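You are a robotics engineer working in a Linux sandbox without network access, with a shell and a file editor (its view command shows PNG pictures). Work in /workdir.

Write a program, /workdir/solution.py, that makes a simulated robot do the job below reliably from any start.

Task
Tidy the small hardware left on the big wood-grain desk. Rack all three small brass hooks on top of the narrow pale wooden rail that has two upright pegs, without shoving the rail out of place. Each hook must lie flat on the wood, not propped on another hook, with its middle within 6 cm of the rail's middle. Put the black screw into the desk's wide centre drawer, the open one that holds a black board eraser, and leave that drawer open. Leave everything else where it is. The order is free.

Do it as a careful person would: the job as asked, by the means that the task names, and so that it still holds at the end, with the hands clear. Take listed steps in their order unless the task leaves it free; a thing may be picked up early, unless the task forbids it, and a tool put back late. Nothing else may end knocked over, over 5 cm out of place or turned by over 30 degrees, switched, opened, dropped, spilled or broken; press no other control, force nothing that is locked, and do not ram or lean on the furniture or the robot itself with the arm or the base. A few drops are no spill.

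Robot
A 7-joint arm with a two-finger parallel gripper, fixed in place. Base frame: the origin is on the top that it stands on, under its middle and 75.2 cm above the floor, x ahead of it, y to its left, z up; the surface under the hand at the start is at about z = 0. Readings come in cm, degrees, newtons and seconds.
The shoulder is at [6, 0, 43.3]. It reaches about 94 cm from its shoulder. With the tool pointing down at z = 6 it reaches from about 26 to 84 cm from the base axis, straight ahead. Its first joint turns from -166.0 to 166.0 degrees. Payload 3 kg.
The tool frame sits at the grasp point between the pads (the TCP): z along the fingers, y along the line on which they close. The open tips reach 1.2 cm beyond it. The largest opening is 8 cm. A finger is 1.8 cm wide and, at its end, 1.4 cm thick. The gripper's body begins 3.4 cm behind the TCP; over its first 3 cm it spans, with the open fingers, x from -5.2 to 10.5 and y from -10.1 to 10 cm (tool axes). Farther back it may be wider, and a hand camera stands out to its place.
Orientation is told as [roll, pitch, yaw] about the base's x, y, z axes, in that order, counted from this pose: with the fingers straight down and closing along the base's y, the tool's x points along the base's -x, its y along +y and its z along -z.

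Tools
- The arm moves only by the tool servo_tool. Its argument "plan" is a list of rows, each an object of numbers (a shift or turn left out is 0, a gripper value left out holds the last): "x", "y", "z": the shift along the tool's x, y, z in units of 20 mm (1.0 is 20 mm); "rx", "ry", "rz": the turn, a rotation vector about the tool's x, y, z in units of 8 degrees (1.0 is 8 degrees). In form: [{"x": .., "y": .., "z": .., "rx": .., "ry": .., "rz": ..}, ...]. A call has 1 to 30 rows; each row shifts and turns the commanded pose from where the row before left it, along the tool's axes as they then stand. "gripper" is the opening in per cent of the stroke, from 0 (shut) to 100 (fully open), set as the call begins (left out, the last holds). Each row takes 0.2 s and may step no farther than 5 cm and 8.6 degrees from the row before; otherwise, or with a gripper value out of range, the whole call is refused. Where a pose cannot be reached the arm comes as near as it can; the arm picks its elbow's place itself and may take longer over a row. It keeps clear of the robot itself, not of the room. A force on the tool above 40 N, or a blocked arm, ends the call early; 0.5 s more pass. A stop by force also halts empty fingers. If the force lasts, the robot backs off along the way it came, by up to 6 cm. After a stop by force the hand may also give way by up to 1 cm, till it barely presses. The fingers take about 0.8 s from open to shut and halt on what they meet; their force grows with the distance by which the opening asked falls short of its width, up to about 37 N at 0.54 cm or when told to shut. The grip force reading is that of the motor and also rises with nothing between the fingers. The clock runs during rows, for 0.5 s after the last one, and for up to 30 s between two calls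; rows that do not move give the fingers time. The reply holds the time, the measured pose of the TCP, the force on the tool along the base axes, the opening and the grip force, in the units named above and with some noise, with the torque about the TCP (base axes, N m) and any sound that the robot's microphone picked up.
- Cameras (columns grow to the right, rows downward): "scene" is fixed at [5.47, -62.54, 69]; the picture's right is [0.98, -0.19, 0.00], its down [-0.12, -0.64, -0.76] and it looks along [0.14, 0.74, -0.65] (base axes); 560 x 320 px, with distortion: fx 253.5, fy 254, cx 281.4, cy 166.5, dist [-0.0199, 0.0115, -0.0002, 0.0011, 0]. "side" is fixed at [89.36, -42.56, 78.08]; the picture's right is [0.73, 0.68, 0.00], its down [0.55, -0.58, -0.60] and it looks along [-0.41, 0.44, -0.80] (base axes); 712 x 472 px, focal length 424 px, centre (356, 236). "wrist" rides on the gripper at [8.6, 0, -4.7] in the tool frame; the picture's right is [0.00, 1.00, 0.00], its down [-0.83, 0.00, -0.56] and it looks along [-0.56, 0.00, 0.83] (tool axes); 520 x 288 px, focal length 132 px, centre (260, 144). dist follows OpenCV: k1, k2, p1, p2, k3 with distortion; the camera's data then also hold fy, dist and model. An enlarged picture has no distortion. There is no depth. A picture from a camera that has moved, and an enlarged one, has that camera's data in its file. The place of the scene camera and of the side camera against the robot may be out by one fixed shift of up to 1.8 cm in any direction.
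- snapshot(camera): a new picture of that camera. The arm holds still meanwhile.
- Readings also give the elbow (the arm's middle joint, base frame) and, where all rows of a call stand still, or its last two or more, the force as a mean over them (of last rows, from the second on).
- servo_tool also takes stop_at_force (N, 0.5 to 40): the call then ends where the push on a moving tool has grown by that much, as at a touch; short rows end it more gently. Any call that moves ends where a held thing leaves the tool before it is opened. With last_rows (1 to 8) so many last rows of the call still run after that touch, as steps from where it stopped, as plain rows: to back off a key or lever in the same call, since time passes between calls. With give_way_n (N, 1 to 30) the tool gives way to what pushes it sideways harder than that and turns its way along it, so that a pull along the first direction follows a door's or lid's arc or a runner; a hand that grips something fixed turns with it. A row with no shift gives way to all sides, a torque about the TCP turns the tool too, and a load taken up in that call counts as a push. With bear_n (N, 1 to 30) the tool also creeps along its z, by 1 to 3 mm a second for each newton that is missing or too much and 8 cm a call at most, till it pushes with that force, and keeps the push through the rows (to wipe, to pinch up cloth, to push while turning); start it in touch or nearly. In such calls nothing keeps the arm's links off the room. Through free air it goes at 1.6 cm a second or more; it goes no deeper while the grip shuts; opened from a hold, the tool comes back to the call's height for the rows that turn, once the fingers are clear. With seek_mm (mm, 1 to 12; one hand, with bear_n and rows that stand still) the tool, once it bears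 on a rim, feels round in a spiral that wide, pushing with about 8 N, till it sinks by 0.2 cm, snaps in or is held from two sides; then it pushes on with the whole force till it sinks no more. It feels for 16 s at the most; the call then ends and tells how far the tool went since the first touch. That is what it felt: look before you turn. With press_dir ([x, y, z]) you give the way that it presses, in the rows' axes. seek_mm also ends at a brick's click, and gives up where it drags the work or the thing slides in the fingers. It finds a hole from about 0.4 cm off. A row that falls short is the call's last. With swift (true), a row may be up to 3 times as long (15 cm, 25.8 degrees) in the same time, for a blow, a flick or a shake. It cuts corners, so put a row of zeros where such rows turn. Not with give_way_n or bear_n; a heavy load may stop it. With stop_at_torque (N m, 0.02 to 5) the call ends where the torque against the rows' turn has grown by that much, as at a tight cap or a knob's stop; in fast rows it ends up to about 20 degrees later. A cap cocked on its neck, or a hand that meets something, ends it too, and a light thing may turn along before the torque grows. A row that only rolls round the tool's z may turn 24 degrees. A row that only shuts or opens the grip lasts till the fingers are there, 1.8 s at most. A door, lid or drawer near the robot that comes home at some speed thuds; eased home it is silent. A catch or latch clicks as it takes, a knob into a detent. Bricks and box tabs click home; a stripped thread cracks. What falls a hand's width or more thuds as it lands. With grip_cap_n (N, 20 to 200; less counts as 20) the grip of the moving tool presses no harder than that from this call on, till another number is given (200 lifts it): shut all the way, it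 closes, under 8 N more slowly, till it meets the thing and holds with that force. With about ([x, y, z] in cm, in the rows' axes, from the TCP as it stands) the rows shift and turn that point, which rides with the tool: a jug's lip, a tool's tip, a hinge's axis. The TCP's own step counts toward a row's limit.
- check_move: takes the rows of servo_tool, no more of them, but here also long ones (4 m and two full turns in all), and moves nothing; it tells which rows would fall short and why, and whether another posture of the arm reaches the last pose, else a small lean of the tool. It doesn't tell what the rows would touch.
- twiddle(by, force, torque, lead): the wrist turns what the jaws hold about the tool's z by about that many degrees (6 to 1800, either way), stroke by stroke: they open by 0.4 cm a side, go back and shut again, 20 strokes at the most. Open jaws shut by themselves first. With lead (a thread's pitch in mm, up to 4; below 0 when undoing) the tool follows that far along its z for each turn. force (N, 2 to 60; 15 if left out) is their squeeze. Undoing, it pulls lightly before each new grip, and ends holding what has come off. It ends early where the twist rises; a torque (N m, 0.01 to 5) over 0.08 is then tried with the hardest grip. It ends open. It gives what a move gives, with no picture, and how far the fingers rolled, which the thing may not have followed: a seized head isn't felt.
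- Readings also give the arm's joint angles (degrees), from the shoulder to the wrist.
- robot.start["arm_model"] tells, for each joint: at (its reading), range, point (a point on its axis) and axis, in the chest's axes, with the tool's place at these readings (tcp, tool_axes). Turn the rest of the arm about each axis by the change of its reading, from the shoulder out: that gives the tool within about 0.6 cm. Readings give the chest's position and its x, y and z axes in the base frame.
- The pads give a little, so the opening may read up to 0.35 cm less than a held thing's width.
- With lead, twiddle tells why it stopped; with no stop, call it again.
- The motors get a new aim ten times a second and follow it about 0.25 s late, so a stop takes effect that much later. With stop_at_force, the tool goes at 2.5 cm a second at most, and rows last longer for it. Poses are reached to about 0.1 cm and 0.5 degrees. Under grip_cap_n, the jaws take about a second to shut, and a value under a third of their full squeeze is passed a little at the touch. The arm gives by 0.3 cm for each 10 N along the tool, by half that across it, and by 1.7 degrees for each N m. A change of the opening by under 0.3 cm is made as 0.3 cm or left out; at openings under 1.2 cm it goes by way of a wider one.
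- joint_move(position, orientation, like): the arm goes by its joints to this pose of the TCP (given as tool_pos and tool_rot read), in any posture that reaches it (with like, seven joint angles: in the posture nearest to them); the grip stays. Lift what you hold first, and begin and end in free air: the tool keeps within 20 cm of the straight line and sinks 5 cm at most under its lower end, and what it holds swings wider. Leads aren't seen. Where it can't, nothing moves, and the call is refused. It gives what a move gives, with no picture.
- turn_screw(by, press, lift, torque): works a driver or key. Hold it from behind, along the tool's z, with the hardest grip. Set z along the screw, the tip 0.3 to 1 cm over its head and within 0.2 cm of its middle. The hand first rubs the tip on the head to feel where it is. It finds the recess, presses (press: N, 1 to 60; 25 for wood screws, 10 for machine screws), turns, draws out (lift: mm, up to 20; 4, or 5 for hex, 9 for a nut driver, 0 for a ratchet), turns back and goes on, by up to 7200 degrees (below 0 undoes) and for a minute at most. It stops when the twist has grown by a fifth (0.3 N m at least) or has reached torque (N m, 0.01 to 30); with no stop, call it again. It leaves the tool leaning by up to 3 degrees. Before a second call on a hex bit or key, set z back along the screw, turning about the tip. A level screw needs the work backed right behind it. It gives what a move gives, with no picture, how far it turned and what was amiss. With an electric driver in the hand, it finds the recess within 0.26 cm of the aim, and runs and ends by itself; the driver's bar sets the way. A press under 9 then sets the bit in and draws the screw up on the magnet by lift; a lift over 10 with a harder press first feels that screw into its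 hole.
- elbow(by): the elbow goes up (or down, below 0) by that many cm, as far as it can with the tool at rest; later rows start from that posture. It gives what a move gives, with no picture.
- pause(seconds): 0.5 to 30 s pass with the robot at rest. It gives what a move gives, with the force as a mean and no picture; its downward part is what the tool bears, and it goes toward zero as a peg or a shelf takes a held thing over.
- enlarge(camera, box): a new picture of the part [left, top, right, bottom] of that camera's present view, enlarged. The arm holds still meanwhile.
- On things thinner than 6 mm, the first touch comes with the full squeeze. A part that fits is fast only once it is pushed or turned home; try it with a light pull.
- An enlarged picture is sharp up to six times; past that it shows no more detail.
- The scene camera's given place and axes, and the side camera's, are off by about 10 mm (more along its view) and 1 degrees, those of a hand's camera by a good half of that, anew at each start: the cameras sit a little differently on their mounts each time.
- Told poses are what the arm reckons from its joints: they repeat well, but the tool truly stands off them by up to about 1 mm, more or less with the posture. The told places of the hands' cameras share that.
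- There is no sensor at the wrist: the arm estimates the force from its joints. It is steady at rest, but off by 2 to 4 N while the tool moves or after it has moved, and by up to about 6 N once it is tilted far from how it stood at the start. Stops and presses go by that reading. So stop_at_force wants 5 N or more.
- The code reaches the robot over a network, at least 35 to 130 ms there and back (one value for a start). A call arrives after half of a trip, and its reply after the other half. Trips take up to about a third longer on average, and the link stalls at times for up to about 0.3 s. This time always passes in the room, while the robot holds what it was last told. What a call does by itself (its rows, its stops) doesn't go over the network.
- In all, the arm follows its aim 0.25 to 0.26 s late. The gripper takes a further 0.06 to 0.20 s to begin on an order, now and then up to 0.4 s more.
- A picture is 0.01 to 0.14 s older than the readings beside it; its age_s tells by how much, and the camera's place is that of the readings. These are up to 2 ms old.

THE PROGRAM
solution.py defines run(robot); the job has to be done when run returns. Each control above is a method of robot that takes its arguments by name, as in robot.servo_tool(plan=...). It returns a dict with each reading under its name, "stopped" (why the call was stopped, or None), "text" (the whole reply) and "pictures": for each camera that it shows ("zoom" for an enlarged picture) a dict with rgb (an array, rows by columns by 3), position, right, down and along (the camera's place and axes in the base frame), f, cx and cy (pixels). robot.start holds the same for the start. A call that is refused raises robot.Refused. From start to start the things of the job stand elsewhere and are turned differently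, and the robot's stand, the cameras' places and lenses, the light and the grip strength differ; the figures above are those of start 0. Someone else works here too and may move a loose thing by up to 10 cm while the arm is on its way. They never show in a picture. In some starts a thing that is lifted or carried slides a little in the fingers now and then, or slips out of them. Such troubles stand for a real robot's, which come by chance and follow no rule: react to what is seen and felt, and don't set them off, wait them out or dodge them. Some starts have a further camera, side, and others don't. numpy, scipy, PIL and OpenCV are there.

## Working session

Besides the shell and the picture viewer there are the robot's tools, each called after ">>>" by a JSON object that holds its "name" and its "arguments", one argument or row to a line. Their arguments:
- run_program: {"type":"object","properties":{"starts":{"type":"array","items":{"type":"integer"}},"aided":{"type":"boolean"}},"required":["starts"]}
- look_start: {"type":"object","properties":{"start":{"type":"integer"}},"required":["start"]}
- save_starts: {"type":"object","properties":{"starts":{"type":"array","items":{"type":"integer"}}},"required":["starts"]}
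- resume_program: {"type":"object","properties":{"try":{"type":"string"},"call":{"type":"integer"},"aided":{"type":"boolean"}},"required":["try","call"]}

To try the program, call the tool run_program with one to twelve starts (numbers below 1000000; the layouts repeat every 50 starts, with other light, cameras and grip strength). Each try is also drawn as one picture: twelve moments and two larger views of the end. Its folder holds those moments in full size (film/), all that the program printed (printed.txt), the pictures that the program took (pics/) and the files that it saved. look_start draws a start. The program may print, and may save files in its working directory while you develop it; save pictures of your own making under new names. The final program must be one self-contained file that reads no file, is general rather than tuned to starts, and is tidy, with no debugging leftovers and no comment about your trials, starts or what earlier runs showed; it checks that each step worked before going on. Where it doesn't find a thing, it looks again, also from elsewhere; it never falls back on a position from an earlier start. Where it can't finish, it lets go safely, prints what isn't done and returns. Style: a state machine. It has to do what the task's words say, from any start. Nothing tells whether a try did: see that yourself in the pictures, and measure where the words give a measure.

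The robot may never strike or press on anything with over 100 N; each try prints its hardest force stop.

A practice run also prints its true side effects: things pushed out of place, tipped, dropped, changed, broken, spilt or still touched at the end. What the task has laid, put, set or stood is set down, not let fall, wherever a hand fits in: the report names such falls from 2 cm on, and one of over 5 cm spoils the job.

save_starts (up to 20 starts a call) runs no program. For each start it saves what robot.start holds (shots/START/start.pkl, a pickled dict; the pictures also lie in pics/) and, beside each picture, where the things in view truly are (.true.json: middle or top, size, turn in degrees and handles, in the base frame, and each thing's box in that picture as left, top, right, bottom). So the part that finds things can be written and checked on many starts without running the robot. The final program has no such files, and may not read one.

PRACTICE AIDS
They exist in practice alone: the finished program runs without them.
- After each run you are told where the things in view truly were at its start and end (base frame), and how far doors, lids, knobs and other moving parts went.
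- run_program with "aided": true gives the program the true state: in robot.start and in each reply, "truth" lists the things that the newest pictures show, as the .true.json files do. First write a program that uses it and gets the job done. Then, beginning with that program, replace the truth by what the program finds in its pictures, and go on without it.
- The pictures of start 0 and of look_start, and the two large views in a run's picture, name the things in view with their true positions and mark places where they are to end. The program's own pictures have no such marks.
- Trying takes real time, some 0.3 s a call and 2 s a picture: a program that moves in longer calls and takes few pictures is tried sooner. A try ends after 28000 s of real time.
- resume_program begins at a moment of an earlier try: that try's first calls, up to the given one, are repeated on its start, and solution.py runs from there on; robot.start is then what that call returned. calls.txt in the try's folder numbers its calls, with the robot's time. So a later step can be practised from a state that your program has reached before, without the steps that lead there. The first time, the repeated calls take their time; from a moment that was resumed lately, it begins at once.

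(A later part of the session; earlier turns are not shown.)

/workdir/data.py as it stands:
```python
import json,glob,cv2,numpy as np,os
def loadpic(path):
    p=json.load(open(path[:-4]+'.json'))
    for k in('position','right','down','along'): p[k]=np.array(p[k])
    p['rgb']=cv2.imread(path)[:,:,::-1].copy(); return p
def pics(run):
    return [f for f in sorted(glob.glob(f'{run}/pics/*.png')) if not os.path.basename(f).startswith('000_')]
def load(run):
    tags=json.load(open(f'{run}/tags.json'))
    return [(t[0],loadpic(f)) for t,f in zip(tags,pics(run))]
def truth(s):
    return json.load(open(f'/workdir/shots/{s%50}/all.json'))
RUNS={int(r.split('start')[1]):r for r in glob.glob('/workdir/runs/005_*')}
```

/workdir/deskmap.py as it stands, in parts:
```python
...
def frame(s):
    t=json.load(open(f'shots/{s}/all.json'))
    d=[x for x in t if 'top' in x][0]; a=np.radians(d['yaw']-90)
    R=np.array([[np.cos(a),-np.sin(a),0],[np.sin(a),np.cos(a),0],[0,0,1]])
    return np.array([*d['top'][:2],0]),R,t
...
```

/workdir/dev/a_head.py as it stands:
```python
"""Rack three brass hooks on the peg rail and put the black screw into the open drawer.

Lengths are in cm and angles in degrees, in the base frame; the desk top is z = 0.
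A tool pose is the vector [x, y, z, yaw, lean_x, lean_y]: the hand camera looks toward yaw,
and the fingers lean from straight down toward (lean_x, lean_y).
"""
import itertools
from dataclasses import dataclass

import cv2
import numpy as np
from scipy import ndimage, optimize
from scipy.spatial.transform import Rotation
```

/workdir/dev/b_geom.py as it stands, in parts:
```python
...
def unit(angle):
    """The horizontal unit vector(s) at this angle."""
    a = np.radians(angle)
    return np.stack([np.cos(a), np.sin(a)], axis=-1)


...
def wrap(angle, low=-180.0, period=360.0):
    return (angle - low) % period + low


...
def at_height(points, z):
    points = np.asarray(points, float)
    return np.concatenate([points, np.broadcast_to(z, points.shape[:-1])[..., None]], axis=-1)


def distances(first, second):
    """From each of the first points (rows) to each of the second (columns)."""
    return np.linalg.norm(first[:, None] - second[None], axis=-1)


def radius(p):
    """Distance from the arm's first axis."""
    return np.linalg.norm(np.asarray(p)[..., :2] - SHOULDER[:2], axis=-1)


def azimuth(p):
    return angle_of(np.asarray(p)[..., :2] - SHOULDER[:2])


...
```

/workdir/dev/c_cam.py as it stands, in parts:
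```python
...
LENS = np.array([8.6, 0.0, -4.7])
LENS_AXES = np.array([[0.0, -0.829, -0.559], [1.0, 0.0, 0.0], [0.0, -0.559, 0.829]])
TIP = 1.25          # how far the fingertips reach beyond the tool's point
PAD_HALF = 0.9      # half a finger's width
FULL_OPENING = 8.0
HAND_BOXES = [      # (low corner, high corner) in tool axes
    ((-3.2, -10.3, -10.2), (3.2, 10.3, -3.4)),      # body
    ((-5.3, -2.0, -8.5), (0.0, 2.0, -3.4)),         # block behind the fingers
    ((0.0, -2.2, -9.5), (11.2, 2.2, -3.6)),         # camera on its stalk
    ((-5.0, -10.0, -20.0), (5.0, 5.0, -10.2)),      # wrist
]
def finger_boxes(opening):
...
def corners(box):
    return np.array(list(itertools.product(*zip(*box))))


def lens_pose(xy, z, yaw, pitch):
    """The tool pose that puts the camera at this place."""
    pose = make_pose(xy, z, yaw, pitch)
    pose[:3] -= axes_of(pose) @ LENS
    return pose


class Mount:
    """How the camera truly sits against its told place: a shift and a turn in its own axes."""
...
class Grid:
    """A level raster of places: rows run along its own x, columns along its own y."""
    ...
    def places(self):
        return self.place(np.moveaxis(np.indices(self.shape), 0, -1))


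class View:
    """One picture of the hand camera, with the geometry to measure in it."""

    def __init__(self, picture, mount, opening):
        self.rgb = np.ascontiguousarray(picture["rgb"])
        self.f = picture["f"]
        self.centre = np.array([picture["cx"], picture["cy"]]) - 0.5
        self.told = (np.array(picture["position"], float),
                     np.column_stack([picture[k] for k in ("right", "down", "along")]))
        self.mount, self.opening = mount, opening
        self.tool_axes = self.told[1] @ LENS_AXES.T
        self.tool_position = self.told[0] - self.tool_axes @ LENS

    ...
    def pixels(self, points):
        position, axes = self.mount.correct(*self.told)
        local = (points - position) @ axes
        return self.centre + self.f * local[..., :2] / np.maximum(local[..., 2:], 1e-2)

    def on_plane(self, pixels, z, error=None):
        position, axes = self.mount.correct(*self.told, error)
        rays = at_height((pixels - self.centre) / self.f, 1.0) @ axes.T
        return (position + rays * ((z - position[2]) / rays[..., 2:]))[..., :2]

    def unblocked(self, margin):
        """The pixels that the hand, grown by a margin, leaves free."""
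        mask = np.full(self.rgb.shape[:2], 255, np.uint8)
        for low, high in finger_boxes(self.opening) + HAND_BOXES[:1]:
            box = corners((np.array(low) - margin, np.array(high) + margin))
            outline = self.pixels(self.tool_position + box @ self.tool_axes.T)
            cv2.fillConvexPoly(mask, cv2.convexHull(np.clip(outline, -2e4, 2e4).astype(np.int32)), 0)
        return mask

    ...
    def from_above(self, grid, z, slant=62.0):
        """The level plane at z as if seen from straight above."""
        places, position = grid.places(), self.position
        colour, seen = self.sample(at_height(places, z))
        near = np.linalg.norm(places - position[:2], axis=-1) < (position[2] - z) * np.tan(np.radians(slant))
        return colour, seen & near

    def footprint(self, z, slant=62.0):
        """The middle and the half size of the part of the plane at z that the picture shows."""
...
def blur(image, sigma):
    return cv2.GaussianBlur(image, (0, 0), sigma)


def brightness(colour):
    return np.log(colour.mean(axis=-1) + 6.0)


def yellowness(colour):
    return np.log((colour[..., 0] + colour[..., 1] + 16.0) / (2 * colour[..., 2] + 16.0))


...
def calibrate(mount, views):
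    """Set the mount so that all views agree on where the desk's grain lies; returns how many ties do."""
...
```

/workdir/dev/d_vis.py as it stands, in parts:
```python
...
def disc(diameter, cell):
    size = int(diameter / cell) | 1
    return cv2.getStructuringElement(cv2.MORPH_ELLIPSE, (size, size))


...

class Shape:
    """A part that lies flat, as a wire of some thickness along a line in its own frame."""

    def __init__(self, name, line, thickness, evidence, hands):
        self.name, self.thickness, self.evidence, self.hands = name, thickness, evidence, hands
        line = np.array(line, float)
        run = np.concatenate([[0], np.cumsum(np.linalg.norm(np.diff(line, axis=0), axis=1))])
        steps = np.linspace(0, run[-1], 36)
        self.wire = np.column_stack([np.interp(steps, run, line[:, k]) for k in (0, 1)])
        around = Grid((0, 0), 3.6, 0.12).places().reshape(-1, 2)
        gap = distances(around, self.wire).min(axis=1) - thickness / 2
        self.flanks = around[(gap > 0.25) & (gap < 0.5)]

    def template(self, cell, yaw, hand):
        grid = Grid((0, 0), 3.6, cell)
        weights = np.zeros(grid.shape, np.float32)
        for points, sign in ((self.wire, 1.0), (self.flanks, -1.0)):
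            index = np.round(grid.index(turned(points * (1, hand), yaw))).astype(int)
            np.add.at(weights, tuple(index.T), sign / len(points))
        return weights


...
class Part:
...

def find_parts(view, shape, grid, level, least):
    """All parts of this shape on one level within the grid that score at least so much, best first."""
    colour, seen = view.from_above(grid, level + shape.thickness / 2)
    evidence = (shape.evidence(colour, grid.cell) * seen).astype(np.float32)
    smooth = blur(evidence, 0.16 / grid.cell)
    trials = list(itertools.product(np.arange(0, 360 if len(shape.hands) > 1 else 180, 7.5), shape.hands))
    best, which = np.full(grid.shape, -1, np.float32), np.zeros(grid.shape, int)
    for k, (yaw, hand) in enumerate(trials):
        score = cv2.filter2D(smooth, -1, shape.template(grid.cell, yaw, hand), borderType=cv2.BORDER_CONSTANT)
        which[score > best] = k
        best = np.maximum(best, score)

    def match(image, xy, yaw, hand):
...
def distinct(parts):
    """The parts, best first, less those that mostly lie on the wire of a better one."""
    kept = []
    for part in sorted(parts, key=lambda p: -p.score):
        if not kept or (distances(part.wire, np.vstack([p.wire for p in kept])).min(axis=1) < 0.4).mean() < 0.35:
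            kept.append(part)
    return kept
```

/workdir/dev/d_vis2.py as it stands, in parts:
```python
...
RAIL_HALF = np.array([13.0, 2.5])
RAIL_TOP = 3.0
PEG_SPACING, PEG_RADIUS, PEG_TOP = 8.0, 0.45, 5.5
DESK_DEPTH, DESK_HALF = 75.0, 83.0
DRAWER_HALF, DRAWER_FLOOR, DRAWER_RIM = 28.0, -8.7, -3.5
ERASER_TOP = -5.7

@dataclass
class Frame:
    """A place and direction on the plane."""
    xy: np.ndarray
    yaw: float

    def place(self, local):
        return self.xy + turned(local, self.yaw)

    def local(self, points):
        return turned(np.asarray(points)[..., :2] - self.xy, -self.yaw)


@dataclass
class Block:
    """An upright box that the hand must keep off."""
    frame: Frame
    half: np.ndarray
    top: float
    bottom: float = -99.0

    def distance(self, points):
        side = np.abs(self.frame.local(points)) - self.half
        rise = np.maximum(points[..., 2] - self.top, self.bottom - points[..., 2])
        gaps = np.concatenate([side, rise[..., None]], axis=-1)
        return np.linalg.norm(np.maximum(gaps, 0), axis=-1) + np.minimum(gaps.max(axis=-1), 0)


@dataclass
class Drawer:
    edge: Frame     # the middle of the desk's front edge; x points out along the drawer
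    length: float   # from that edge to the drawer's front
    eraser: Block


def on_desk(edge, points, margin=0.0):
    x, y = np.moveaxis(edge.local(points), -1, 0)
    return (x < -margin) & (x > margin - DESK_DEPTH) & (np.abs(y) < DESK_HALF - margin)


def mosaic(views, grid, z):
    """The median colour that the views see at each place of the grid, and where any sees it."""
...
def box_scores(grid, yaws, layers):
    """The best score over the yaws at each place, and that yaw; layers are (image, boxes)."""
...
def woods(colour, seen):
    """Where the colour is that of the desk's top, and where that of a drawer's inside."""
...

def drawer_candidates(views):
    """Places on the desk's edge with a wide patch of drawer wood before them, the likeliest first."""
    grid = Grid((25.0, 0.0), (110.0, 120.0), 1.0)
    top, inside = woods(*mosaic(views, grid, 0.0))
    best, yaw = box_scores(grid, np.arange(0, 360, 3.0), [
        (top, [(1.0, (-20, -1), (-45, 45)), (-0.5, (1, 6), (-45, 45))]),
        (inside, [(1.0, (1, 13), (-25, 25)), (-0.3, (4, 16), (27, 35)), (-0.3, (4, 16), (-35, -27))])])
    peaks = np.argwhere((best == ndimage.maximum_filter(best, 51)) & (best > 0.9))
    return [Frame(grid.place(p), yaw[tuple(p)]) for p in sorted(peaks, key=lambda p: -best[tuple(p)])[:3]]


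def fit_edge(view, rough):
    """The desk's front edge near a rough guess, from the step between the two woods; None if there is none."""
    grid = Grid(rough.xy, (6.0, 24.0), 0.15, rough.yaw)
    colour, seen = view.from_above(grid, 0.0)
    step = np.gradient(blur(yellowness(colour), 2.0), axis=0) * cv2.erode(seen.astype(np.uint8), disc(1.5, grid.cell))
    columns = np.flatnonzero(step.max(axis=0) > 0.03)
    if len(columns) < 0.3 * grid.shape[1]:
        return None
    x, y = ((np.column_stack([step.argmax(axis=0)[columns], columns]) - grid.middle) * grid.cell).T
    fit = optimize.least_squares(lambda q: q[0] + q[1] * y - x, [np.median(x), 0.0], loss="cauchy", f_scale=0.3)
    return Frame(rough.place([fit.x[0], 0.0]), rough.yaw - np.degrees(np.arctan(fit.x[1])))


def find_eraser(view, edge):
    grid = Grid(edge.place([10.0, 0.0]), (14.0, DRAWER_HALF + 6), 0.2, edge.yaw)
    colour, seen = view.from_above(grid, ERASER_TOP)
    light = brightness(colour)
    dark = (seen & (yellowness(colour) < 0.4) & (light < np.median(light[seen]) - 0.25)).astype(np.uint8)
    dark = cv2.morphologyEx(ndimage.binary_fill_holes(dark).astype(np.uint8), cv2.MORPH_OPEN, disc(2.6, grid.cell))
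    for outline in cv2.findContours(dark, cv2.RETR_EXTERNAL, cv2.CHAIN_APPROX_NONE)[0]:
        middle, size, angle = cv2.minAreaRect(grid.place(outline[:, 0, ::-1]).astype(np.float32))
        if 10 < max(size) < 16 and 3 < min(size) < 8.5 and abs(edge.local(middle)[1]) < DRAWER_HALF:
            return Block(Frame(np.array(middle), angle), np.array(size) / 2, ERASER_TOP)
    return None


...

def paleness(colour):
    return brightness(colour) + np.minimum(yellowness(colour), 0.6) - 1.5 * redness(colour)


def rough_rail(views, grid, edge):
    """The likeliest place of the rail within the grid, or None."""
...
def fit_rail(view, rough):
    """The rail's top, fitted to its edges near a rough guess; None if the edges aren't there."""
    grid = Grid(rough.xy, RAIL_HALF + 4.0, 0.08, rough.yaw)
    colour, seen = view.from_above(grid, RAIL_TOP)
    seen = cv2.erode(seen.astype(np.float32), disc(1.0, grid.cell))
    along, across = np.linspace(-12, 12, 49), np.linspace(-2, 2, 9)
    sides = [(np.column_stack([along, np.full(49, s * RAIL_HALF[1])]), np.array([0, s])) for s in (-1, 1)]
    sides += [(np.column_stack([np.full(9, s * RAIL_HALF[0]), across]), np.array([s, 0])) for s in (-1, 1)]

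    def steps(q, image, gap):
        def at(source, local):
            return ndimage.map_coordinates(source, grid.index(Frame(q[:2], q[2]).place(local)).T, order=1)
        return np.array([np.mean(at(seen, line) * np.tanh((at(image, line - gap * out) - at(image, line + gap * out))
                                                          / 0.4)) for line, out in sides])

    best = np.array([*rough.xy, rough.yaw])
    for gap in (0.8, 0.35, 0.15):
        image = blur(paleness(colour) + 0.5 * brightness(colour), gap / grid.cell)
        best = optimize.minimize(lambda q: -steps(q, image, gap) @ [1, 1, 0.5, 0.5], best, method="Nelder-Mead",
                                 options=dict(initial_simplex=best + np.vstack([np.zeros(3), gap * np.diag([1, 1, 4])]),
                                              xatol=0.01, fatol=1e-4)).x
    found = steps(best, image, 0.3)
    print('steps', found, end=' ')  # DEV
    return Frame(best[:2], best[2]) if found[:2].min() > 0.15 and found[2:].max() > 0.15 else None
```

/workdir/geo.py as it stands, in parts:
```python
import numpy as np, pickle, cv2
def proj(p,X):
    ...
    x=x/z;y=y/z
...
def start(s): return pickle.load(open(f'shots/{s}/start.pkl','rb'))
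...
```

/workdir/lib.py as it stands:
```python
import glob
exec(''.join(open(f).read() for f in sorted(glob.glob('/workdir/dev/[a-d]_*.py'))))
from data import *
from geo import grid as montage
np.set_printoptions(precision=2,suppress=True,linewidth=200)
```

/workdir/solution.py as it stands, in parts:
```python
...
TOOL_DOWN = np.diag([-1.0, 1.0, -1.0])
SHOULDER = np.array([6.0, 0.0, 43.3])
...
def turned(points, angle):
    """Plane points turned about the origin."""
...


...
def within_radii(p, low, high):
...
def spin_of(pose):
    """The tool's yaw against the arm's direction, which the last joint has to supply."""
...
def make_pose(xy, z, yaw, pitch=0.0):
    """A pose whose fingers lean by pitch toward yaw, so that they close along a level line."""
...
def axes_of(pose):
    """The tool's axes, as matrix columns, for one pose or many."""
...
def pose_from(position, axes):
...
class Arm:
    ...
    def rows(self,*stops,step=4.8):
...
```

```bash
cd /workdir; python - <<'E'
p='/workdir/dev/d_vis2.py'; s=open(p).read()
a=s.index('def drawer_candidates'); b=s.index('def fit_edge')
s=s[:a]+'''def rough_edge(views):
    """The place on the desk's edge with a wide patch of drawer wood before it, or None."""
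    grid = Grid((25.0, 0.0), (100.0, 110.0), 1.0)
    top, inside = woods(*mosaic(views, grid, 0.0))
    best, yaw = box_scores(grid, np.arange(0, 360, 3.0), [
        (top, [(1.0, (-20, -1), (-45, 45)), (-0.5, (1, 6), (-45, 45))]),
        (inside, [(1.0, (1, 13), (-29, 29)), (-0.3, (2, 14), (31, 38)), (-0.3, (2, 14), (-38, -31))])])
    index = np.unravel_index(best.argmax(), best.shape)
    print('edge score %.2f' % best[index], end=' ')  # DEV
    return Frame(grid.place(index), yaw[index]) if best[index] > 1.0 else None


'''+s[b:]
a=s.index('def find_eraser'); b=s.index('def paleness')
s=s[:a]+'''def fit_drawer_front(view, edge):
    """How far out, and how far along the desk's edge, the middle of the wide drawer's front stands."""
    grid = Grid(edge.place([18.0, 0.0]), (18.0, 70.0), 0.25, edge.yaw)
    colour, seen = view.from_above(grid, DRAWER_RIM, slant=68.0)
    grey = np.clip((0.7 - yellowness(colour)) / 0.2, 0, 1) * (brightness(colour) > 4.3) * seen
    half, panel = DRAWER_HALF + 2.0, (0.0, 1.5)
    best, _ = box_scores(grid, [edge.yaw], [
        (grey, [(1.0, panel, (-half, half)), (-0.5, (1.9, 3.5), (-half, half)), (-0.5, (-9, -6), (-half, half)),
                (-0.1, panel, (half, half + 4)), (-0.1, panel, (-half - 4, -half))])])
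    index = np.unravel_index(best.argmax(), best.shape)
    print('front score %.2f' % best[index], end=' ')  # DEV
    return edge.local(grid.place(index)) if best[index] > 0.35 else None


def find_eraser(view, edge, length):
    grid = Grid(edge.place([length / 2, 0.0]), (length / 2, DRAWER_HALF), 0.2, edge.yaw)
    colour, seen = view.from_above(grid, ERASER_TOP)
    beyond_desk = edge.local(view.on_plane(view.pixels(at_height(grid.places(), ERASER_TOP)), 0.0))[..., 0] > 0.4
    grey = seen & beyond_desk & (yellowness(colour) < 0.38)
    black = grey & (brightness(colour) < np.median(brightness(colour)[seen]) - 0.1)
    black = cv2.morphologyEx(black.astype(np.uint8), cv2.MORPH_CLOSE, disc(2.0, grid.cell))
    black = cv2.morphologyEx(black, cv2.MORPH_OPEN, disc(2.6, grid.cell))
    for outline in cv2.findContours(black, cv2.RETR_EXTERNAL, cv2.CHAIN_APPROX_NONE)[0]:
        middle, size, angle = cv2.minAreaRect(grid.place(outline[:, 0, ::-1]).astype(np.float32))
        if 9 < max(size) < 17 and 3 < min(size) < 9:
            return Block(Frame(np.array(middle), angle), np.array(size) / 2 + 0.4, ERASER_TOP)
    return None


def find_drawer(view, rough):
    """The drawer with the eraser, measured in a view from above the desk's edge; None if it isn't seen."""
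    edge = fit_edge(view, rough)
    front = fit_drawer_front(view, edge) if edge else None
    if front is None:
        return None
    edge = Frame(edge.place([0.0, front[1]]), edge.yaw)
    edge = fit_edge(view, edge) or edge
    eraser = find_eraser(view, edge, front[0])
    return Drawer(edge, front[0], eraser) if eraser else None


'''+s[b:]
s=s.replace('DRAWER_HALF, DRAWER_FLOOR, DRAWER_RIM = 28.0, -8.7, -3.5','DRAWER_HALF, DRAWER_FLOOR, DRAWER_RIM = 29.0, -8.7, -3.6')
open(p,'w').write(s)
E
cat > t11.py <<'E'
from lib import *
import pickle,time
M=pickle.load(open('mounts.pkl','rb'))
for s in sorted(RUNS):
    d=load(RUNS[s]); m=Mount()
    tr=truth(s); dd=[t for t in tr if 'top' in t][0];o=np.array(dd['top'][:2]);out=wrap(dd['yaw']-90)
    T=Frame(o-5*unit(out),out); rl=[t for t in tr if t['name']=='dowel rail'][0]; R=Frame(np.array(rl['centre'][:2]),rl['yaw'])
    V=lambda kind:[View(p,m,8.0) for k,p in d if k==kind]
    t0=time.time(); c=rough_edge(V('over'))
    print(s,T.local(c.xy).round(1).tolist(),round(float(wrap(c.yaw-out))),end=' ')
    m.error=M[s]
    dr=find_drawer(V('drawer')[0],c)
    if dr: print('edge',T.local(dr.edge.xy),'%.1f len %.1f'%(wrap(dr.edge.yaw-out),dr.length),'er',T.local(dr.eraser.frame.xy),dr.eraser.half)
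    else: print('NO DRAWER')
E
python t11.py
```

```text
edge score 1.66 0 [0.0, 0.0] 0 front score 0.78 edge [ 0.35 -0.25] 0.1 len 19.5 er [  7.1 -13.7] [2.62 6.11]
edge score 1.70 1 [0.0, -2.0] 3 front score 0.86 edge [0.24 0.26] 0.2 len 19.8 er [  7.04 -13.53] [2.73 6.2 ]
edge score 1.73 2 [0.4, 1.8] 0 front score 0.74 edge [ 0.16 -0.48] 0.3 len 19.8 er [  6.93 -13.7 ] [6.14 2.65]
edge score 1.57 3 [0.5, 0.5] 0 front score 0.72 edge [0.13 0.24] 0.2 len 19.5 er [  6.91 -13.49] [6.04 2.61]
edge score 1.66 5 [-1.0, 0.0] 3 front score 0.91 edge [ 0.07 -0.19] 0.2 len 19.5 er [  6.87 -13.82] [2.66 6.13]
edge score 1.48 7 [-1.0, -0.0] 3 front score 0.75 edge [0.08 0.06] 0.1 len 19.8 er [  6.85 -13.74] [6.04 2.59]
edge score 1.64 10 [0.0, 26.0] -6 front score 0.79 edge [0.27 0.48] 0.3 len 19.7 er [  7.03 -13.47] [2.58 6.04]
edge score 1.59 12 [-1.0, -5.0] 0 front score 0.87 edge [-0.06  0.  ] 0.0 len 19.7 er [  6.88 -13.83] [2.68 6.07]
edge score 1.77 14 [-0.2, -0.9] 3 front score 0.77 edge [ 0.39 -0.14] 0.4 len 19.5 er [  7.18 -13.7 ] [2.6  6.06]
edge score 1.72 17 [0.0, -2.0] 0 front score 0.68 edge [0.21 0.25] 0.2 len 19.8 er [  7.02 -13.6 ] [6.06 2.53]
edge score 1.57 30 [-1.0, -7.0] 0 front score 0.72 edge [0.21 0.  ] 0.1 len 19.5 er [  6.99 -13.77] [6.01 2.58]
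edge score 1.65 33 [-0.6, -6.2] 0 front score 0.87 edge [ 0.01 -0.15] 0.0 len 19.7 er [  6.87 -13.87] [6.03 2.61]
```

```bash
cd /workdir; cat > t12.py <<'E'
from lib import *
ims=[]
for s in (10,7,30,33):
    d=load(RUNS[s]); m=Mount(); vs=[View(p,m,8.0) for k,p in d if k=='over']
    g=Grid((25,0),(100,110),0.5)
    c,seen=mosaic(vs,g,0); a,b=woods(c,seen)
    ims.append(c.astype(np.uint8)[::-1,::-1]); ims.append((np.dstack([b,a,seen*.3])*255).astype(np.uint8)[::-1,::-1])
cv2.imwrite('view/m.png',montage(ims,4)[:,:,::-1])
E
python t12.py
```

```text
(no output)
```

View /workdir/view/m.png

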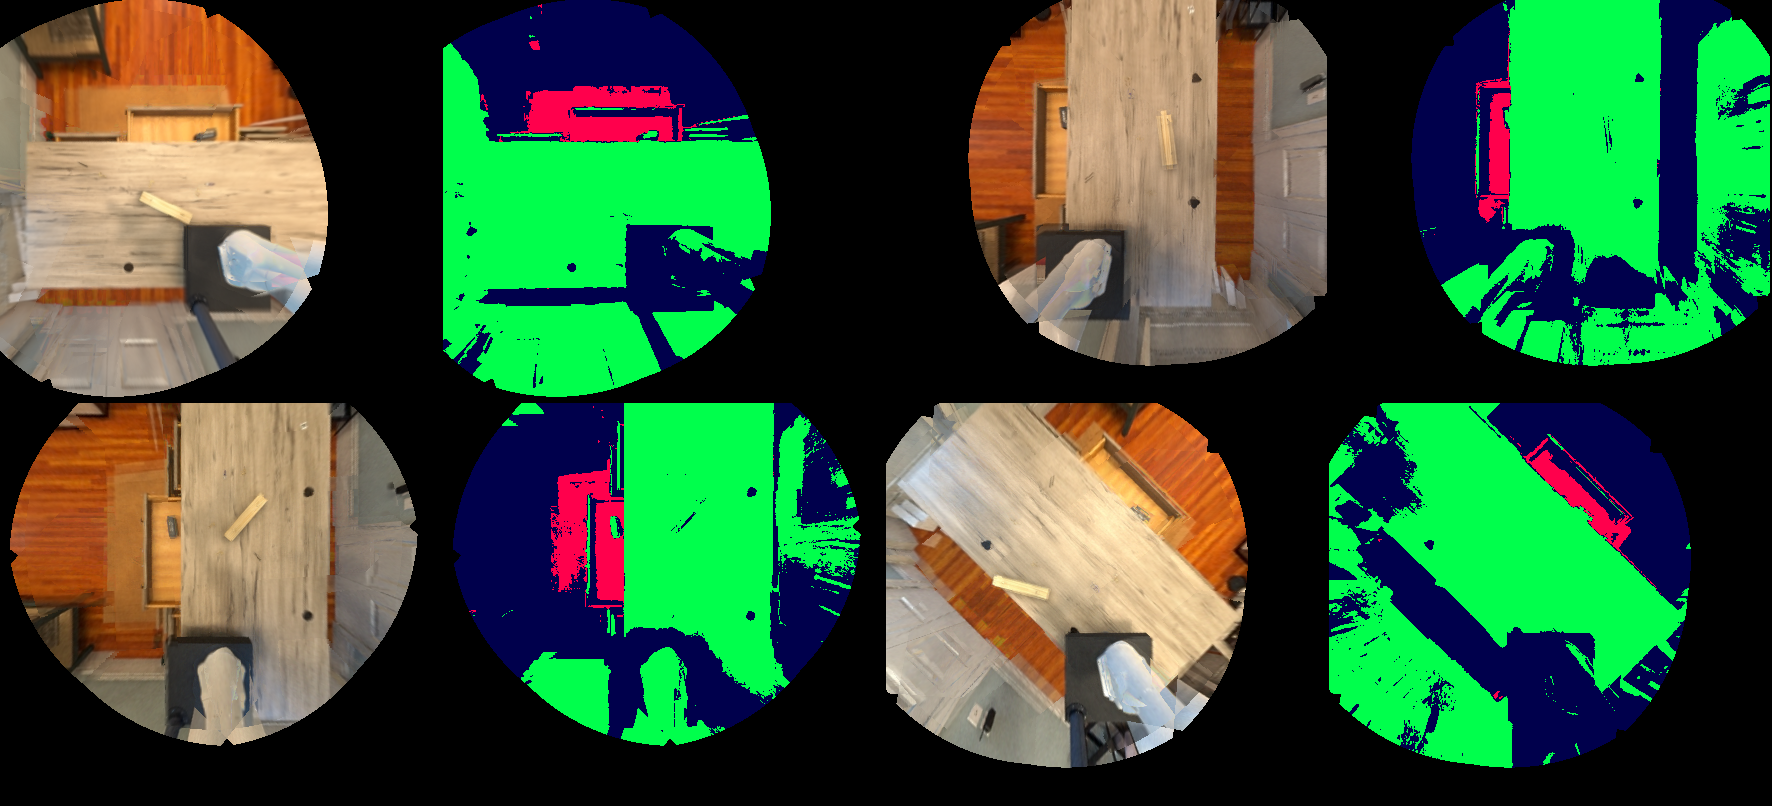

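```bash
cd /workdir; cat > t13.py <<'E'
from lib import *
for s in range(40):
    tr=truth(s); n=sum(t['name']=='cup hook' for t in tr)
    for t in tr:
        if t['name'] in('cup hook','cabinet screw'):
            c=np.array(t['centre'][:2]); r=radius(c)
            if r>78.5 or r<27:
                p=Part(HOOK if 'hook' in t['name'] else SCREW,c,t['yaw'],1,0)
                print(s,t['name'],c,'r %.1f rel yaw %.0f  wire r %.1f..%.1f'%(r,wrap(t['yaw']-azimuth(c)),radius(p.wire).min(),radius(p.wire).max()))
    if n<3: print(s,'only',n,'hooks listed')
E
python t13.py; python - <<'E'
import pickle
st=pickle.load(open('/workdir/shots/30/start.pkl','rb'))
print(st['arm_model']); print([k for k in st])
for s in (0,8,30,4,33,23): 
    st=pickle.load(open(f'/workdir/shots/{s}/start.pkl','rb')); print(s,st['chest position'],st['chest axes'])
E
```

```text
3 cup hook [63.4 54. ] r 78.8 rel yaw -139  wire r 77.2..80.3
4 cup hook [76. 46.] r 83.8 rel yaw 7  wire r 81.8..85.5
7 only 2 hooks listed
8 cup hook [59.3 66.7] r 85.4 rel yaw 151  wire r 83.7..87.1
10 cup hook [28.9 10.9] r 25.4 rel yaw 155  wire r 23.7..27.1
17 cup hook [26.5 12.7] r 24.1 rel yaw -76  wire r 23.5..25.2
17 cabinet screw [25.7  5.8] r 20.5 rel yaw 12  wire r 18.3..22.8
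18 cabinet screw [29.2 -6.8] r 24.2 rel yaw 27  wire r 22.2..26.2
19 cup hook [88.6 11.9] r 83.5 rel yaw 12  wire r 81.5..85.2
22 cup hook [ 24.4 -11.1] r 21.5 rel yaw 12  wire r 19.6..23.2
23 cabinet screw [21.3 81.3] r 82.7 rel yaw 87  wire r 82.6..82.9
24 cabinet screw [ 22.7 -15.8] r 23.0 rel yaw 142  wire r 21.2..24.9
25 cup hook [85.2 -1. ] r 79.2 rel yaw 43  wire r 77.8..80.8
27 cabinet screw [ 24.6 -10.3] r 21.3 rel yaw -146  wire r 19.4..23.2
29 cabinet screw [24.5 11.6] r 21.8 rel yaw -175  wire r 19.5..24.1
30 cup hook [ 90.9 -11.6] r 85.7 rel yaw 174  wire r 83.9..87.6
31 cup hook [80.5 31.5] r 80.9 rel yaw 152  wire r 79.2..82.6
32 cup hook [52.7 65.8] r 80.7 rel yaw -165  wire r 79.0..82.6
33 cabinet screw [86.  27.4] r 84.6 rel yaw -27  wire r 82.5..86.6
37 cup hook [63.  59.7] r 82.5 rel yaw -66  wire r 81.8..83.8
{'at': [2.67, 10.3, 1.29, 137.55, -0.45, 32.2, 4.36], 'range': [[-164.0, 164.0], [-99.0, 99.0], [-164.0, 164.0], [6.0, 174.0], [-164.0, 164.0], [-33.0, 179.0], [-209.0, 119.0]], 'point': [[6.0, 0.0, 0.0], [6.0, 0.0, 0.0], [11.64, 0.26, 31.09], [19.74, 0.83, 29.62], [47.09, 2.82, 1.5], [47.09, 2.82, 1.5], [55.86, 3.48, -9.21]], 'axis': [[0.0, 0.0, 1.0], [-0.0466, 0.9989, 0.0], [0.1786, 0.0083, 0.9839], [-0.0687, 0.9976, 0.004], [0.5307, 0.0399, -0.8466], [-0.0753, 0.9972, -0.0002], [-0.0008, -0.0002, -1.0]], 'slides': [False, False, False, False, False, False, False], 'tcp': [55.85, 3.48, -19.21], 'tool_axes': [[-1.0, 0.0008, 0.0008], [0.0008, 1.0, -0.0002], [-0.0008, -0.0002, -1.0]]}
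['stopped', 'text', 'clock', 'tool_pos', 'tool_rot', 'wrist_force', 'moment', 'grip_width', 'finger_force', 'joint angles', 'elbow', 'chest position', 'chest axes', 'pictures', 'arm_model']
0 [0.01, -0.01, 43.32] [[1.0, 0.0004, 0.0], [-0.0004, 1.0, 0.0], [0.0, 0.0, 1.0]]
8 [-0.01, -0.0, 43.29] [[1.0, 0.0002, 0.0], [-0.0002, 1.0, 0.0], [0.0, 0.0, 1.0]]
30 [0.02, -0.0, 43.29] [[1.0, -0.0004, 0.0], [0.0004, 1.0, 0.0], [0.0, 0.0, 1.0]]
4 [-0.0, 0.01, 43.3] [[1.0, 0.0, 0.0], [0.0, 1.0, 0.0], [0.0, 0.0, 1.0]]
33 [0.01, -0.0, 43.3] [[1.0, -0.0002, 0.0], [0.0002, 1.0, 0.0], [0.0, 0.0, 1.0]]
23 [-0.0, 0.0, 43.29] [[1.0, 0.0004, 0.0], [-0.0004, 1.0, 0.0], [0.0, 0.0, 1.0]]
```

```bash
cd /workdir; python - <<'E'
p='/workdir/dev/a_head.py'; s=open(p).read()
s=s.replace('''import itertools
from dataclasses import dataclass
''','''import heapq
import itertools
from collections import Counter
from dataclasses import dataclass, replace
from enum import Enum, auto
''')
open(p,'w').write(s)

p='/workdir/dev/c_cam.py'; s=open(p).read()
s=s.replace('''    def __init__(self, picture, mount, opening):''','''    def __init__(self, picture, mount, opening=FULL_OPENING, holding=False):''')
s=s.replace('''        self.mount, self.opening = mount, opening
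''','''        self.mount = mount
        self.hand = finger_boxes(opening) + HAND_BOXES[:1] + [HELD_BOX] * holding
''')
s=s.replace("for low, high in finger_boxes(self.opening) + HAND_BOXES[:1]:","for low, high in self.hand:")
s=s.replace('''# wrist
]
''','''# wrist
]
HELD_BOX = ((-3.2, -1.2, 0.3), (3.2, 1.2, 1.7))     # room for a part between the fingertips
''')
open(p,'w').write(s)

p='/workdir/dev/d_vis.py'; s=open(p).read()
a=s.index('class Shape:'); b=s.index('@dataclass\nclass Part')
s=s[:a]+'''@dataclass
class Grasp:
    point: tuple    # between the pads, in the part's frame
    closing: float  # the direction in which they close
    width: float
    cost: float


class Shape:
    """A part that lies flat, as a wire of some thickness along a line in its own frame."""

    def __init__(self, name, line, thickness, evidence, hands, sure, grasps):
        self.name, self.thickness, self.evidence = name, thickness, evidence
        self.hands, self.sure, self.grasps = hands, sure, grasps
        line = np.array(line, float)
        run = np.concatenate([[0], np.cumsum(np.linalg.norm(np.diff(line, axis=0), axis=1))])
        steps = np.linspace(0, run[-1], 36)
        self.wire = np.column_stack([np.interp(steps, run, line[:, k]) for k in (0, 1)])
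        around = Grid((0, 0), 3.6, 0.12).places().reshape(-1, 2)
        gap = distances(around, self.wire).min(axis=1) - thickness / 2
        self.flanks = around[(gap > 0.25) & (gap < 0.5)]

    def template(self, cell, yaw, hand):
        grid = Grid((0, 0), 3.6, cell)
        weights = np.zeros(grid.shape, np.float32)
        for points, sign in ((self.wire, 1.0), (self.flanks, -1.0)):
            index = np.round(grid.index(turned(points * (1, hand), yaw))).astype(int)
            np.add.at(weights, tuple(index.T), sign / len(points))
        return weights


HOOK = Shape(
    "hook", line=[(-1.95, 0), (0.02, 0), (0.12, 0.46), (0.57, 0.83), (1.2, 0.83), (1.66, 0.49), (1.78, -0.08),
                  (1.56, -0.64), (1.0, -0.88)],
    thickness=0.35, evidence=brass_evidence, hands=(1, -1), sure=0.6,
    grasps=[Grasp((-1.3, 0), 90, 0.35, 0.0), Grasp((-1.7, 0), 90, 0.35, 2.0),
            Grasp((0.95, 0), 90, 2.05, 1.5), Grasp((1.35, 0), 90, 1.9, 5.0),
            Grasp((0.9, 0), 75, 2.05, 3.0), Grasp((0.9, 0), 105, 2.05, 2.0), Grasp((0.9, 0), 120, 2.05, 2.5),
            Grasp((-0.05, 0), 0, 4.0, 4.0)])
SCREW = Shape(
    "screw", line=[(-2.3, 0), (2.3, 0)], thickness=0.6, evidence=black_evidence, hands=(1,), sure=0.8,
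    grasps=[Grasp((0, 0), 90, 0.6, 0.0), Grasp((-1.0, 0), 90, 0.6, 1.5), Grasp((1.0, 0), 90, 0.6, 1.5),
            Grasp((-1.6, 0), 90, 0.6, 3.5), Grasp((1.6, 0), 90, 0.6, 3.5), Grasp((0, 0), 0, 5.05, 4.0)])


'''+s[b:]
s=s.replace('@dataclass\nclass Part','@dataclass(eq=False)\nclass Part')
s=s.replace('''def find_parts(view, shape, grid, level, least):
    """All parts of this shape on one level within the grid that score at least so much, best first."""
    colour, seen = view.from_above(grid, level + shape.thickness / 2)
    evidence = (shape.evidence(colour, grid.cell) * seen).astype(np.float32)
''','''def find_parts(view, shape, grid, zone, level, least):
    """The parts of this shape within a zone of the grid that score at least so much, best first."""
    colour, seen = view.from_above(grid, level + shape.thickness / 2)
    evidence = (shape.evidence(colour, grid.cell) * (seen & zone)).astype(np.float32)
''')
s+='''

def find_clutter(view, part, zone_of):
    """Points on the tops of whatever else lies near the part, told from the surface by colour."""
    grid = Grid(part.xy, 6.0, 0.1)
    colour, seen = view.from_above(grid, part.level + 0.5)
    seen &= zone_of(grid.places())
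    if not seen.any():
        return np.zeros((0, 3))
    tint = yellowness(blur(colour, 1.0))
    odd = (seen & (tint < np.median(tint[seen]) - 0.24)).astype(np.uint8)
    points = grid.places()[::3, ::3][cv2.morphologyEx(odd, cv2.MORPH_OPEN, disc(0.5, grid.cell))[::3, ::3] > 0]
    return at_height(points[distances(points, part.wire).min(axis=1) > 0.9], part.level + 1.0)
'''
open(p,'w').write(s)
p='/workdir/dev/d_vis2.py'; s=open(p).read()
s=s.replace("found[:2].min() > 0.15 and found[2:].max() > 0.15","found[:2].min() > 0.35 and found[2:].max() > 0.3")
import re
s=re.sub(r"print\((.*), end=' '\)  # DEV",r"note(\1)  # DEV",s)
open(p,'w').write(s)
E
cat > dev/e_plan.py <<'E'


# ---------------------------------------------------------------------------- reach and clearance

UPPER_ARM, FOREARM, ELBOW_OFFSETS = 32.66, 39.28, (14.63, 12.12)
WRIST_OFFSET, WRIST_TO_TOOL = 8.8, 20.7
STAND = Block(Frame(np.array([-2.75, 4.0]), 0.0), np.array([17.5, 17.8]), 10.3)
CARRY_HEIGHT = PEG_TOP + TIP + 1.5
SLOT_LIMIT, RACKED_LIMIT = 5.3, 5.65    # from the rail's middle: where a hook is laid, and where it may stay


def wrist_of(pose):
    """Where the wrist stands against the shoulder."""
    fingers = axes_of(pose)[..., 2]
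    back = pose[..., :3] - WRIST_TO_TOOL * fingers - SHOULDER
    aside = back - (back * fingers).sum(axis=-1, keepdims=True) * fingers
    return back - WRIST_OFFSET * aside / np.linalg.norm(aside, axis=-1, keepdims=True)


def stretch(pose):
    return np.linalg.norm(wrist_of(pose), axis=-1)


def strain(pose):
    """A cost for nearing the arm's limits; infinite beyond them."""
    length, spin = stretch(pose), spin_of(pose)
    cost = (1.2 * np.maximum(length - 69.0, 0) + 3.0 * np.maximum(length - 71.2, 0) + 0.5 * np.maximum(26.0 - length, 0)
            + 0.002 * np.abs(spin - 45) + 0.03 * np.maximum(np.abs(spin - 45) - 135, 0))
    return np.where((length < UPPER_ARM + FOREARM) & (np.abs(spin - 45) < 160), cost, np.inf)


def elbow_up_posture(pose):
    """Joint angles that about reach the pose with the arm in an upright plane."""
    wrist = wrist_of(pose)
    length = np.clip(np.linalg.norm(wrist), 22.0, 71.5)
    at_shoulder, at_elbow = np.degrees(np.arccos([
        (UPPER_ARM ** 2 + length ** 2 - FOREARM ** 2) / (2 * UPPER_ARM * length),
        (UPPER_ARM ** 2 + FOREARM ** 2 - length ** 2) / (2 * UPPER_ARM * FOREARM)]))
    shoulder = np.degrees(np.arctan2(np.hypot(*wrist[:2]), wrist[2])) - at_shoulder - ELBOW_OFFSETS[0]
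    elbow = 180 - at_elbow + sum(ELBOW_OFFSETS)
    lean = pose[4:] @ unit(azimuth(pose))
    return [float(a) for a in (azimuth(pose), shoulder, 0, elbow, 0, 180 - shoulder - elbow - lean, -spin_of(pose))]


def into_reach(pose, z, shortest=27.0, longest=70.0):
    """The pose at height z, moved toward or away from the base as little as the arm's stretch needs."""
    shifts = np.array(sorted(np.arange(-200, 151) * 0.2, key=abs))
    poses = np.tile(pose, (len(shifts), 1))
    poses[:, :2] += shifts[:, None] * unit(azimuth(pose))
    poses[:, 2] = z
    length = stretch(poses)
    return poses[np.argmax((length >= shortest) & (length <= longest) & (radius(pose) + shifts > 17))]


def above(pose, rise):
    """A pose over this one that is no harder to reach."""
    length = stretch(pose)
    return into_reach(pose, pose[2] + rise, min(length - 0.1, 23.0 + 0.4 * rise), max(length + 0.01, 71.0))


def tip_depth(pitch):
    """How far the fingertips' lowest edge lies under the tool's point."""
    return unit(abs(pitch)) @ (TIP, PAD_HALF)


def skin(boxes, spacing):
    """Points all over the faces of boxes."""
    points = []
    for low, high in boxes:
        axes = [np.linspace(a, b, int(np.ceil((b - a) / spacing)) + 1) for a, b in zip(low, high)]
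        box = np.stack(np.meshgrid(*axes), axis=-1).reshape(-1, 3)
        points.append(box[(np.isclose(box, low) | np.isclose(box, high)).any(axis=1)])
    return np.vstack(points)


HAND_SKIN = skin(HAND_BOXES, 0.9)


class Obstacles:
    """What the hand must keep off when it works on one level: blocks, and points on small things."""

    def __init__(self, blocks, points, level):
        self.blocks, self.points = blocks, points
        self.raised = [block for block in blocks if block.top > level + 0.2]
        self.finger_skins = {}

    def crowding(self, pose, opening):
        """A cost for the hand's nearness to things; infinite where it would touch."""
        if opening not in self.finger_skins:
            self.finger_skins[opening] = skin(finger_boxes(opening), 0.45)
        axes = axes_of(pose)
        body, fingers = pose[:3] + HAND_SKIN @ axes.T, pose[:3] + self.finger_skins[opening] @ axes.T
        body = body[body[:, 2] < STAND.top + 2.0]
        body_gap = min((block.distance(body).min(initial=9.0) for block in self.blocks), default=9.0)
        finger_gap = min((block.distance(fingers).min() for block in self.raised), default=9.0)
        if body_gap < 0.4 or finger_gap < 0.2:
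            return np.inf
        local, small_gap = (self.points - pose[:3]) @ axes, 9.0
        for low, high in finger_boxes(opening) + HAND_BOXES:
            outside = np.maximum(np.maximum(low - local, local - high), 0)
            small_gap = np.linalg.norm(outside, axis=1).min(initial=small_gap)
        return 3.0 * max(1.6 - body_gap, 0) + 4.0 * max(0.8 - finger_gap, 0) + 30.0 * max(0.55 - small_gap, 0) ** 2

    def approach_crowding(self, pose, opening):
        """The crowding at the pose and on the last of the way down to it."""
        cost = self.crowding(pose, opening)
        if np.isfinite(cost) and stretch(pose) < 32.0:
            cost = max(cost, *(self.crowding(above(pose, rise), opening) for rise in (1.5, 3.0, 6.0)))
        return cost


def ranked(costs, further_cost):
    """Indices in the order of cost plus further cost, the latter worked out only where it is needed."""
    queue = [(cost, False, k) for k, cost in enumerate(costs) if np.isfinite(cost)]
    heapq.heapify(queue)
    while queue:
        cost, complete, k = heapq.heappop(queue)
        if complete:
            note('ranked cost %.1f = %.1f + %.1f' % (cost, costs[k], cost - costs[k]))  # DEV
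            yield k
        elif np.isfinite(cost := cost + further_cost(k)):
            heapq.heappush(queue, (cost, True, k))


# ---------------------------------------------------------------------------- picking up and setting down

@dataclass
class Hold:
    """The hand on a part that lies flat, with the fingertips on the surface."""
    part: Part
    grasp: Grasp
    flip: float     # which way round the hand stands, 0 or 180
    pitch: float
    opening: float  # of the fingers before they close or after they let go

    @property
    def pose(self):
        yaw = self.part.yaw + self.part.hand * self.grasp.closing - 90 + self.flip
        return make_pose(self.part.place(self.grasp.point), self.part.level + tip_depth(self.pitch), yaw, self.pitch)

    def overhang(self, pitch):
        """How far the part reaches under the fingertips once the hand has changed to this pitch."""
        pose = self.pose
        inside = (at_height(self.part.wire, self.part.level) - pose[:3]) @ axes_of(pose)
        lowest = (inside @ axes_of(make_pose((0, 0), 0, 0, pitch)).T)[:, 2].min()
        return max(-lowest - tip_depth(pitch), 0.0)

    def moved(self, frame, level, pitch):
        """The same hold where the part is let go."""
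        return replace(self, part=replace(self.part, xy=frame.xy, yaw=frame.yaw, level=level), pitch=pitch,
                       opening=max(self.grasp.width + 0.9, 1.3))


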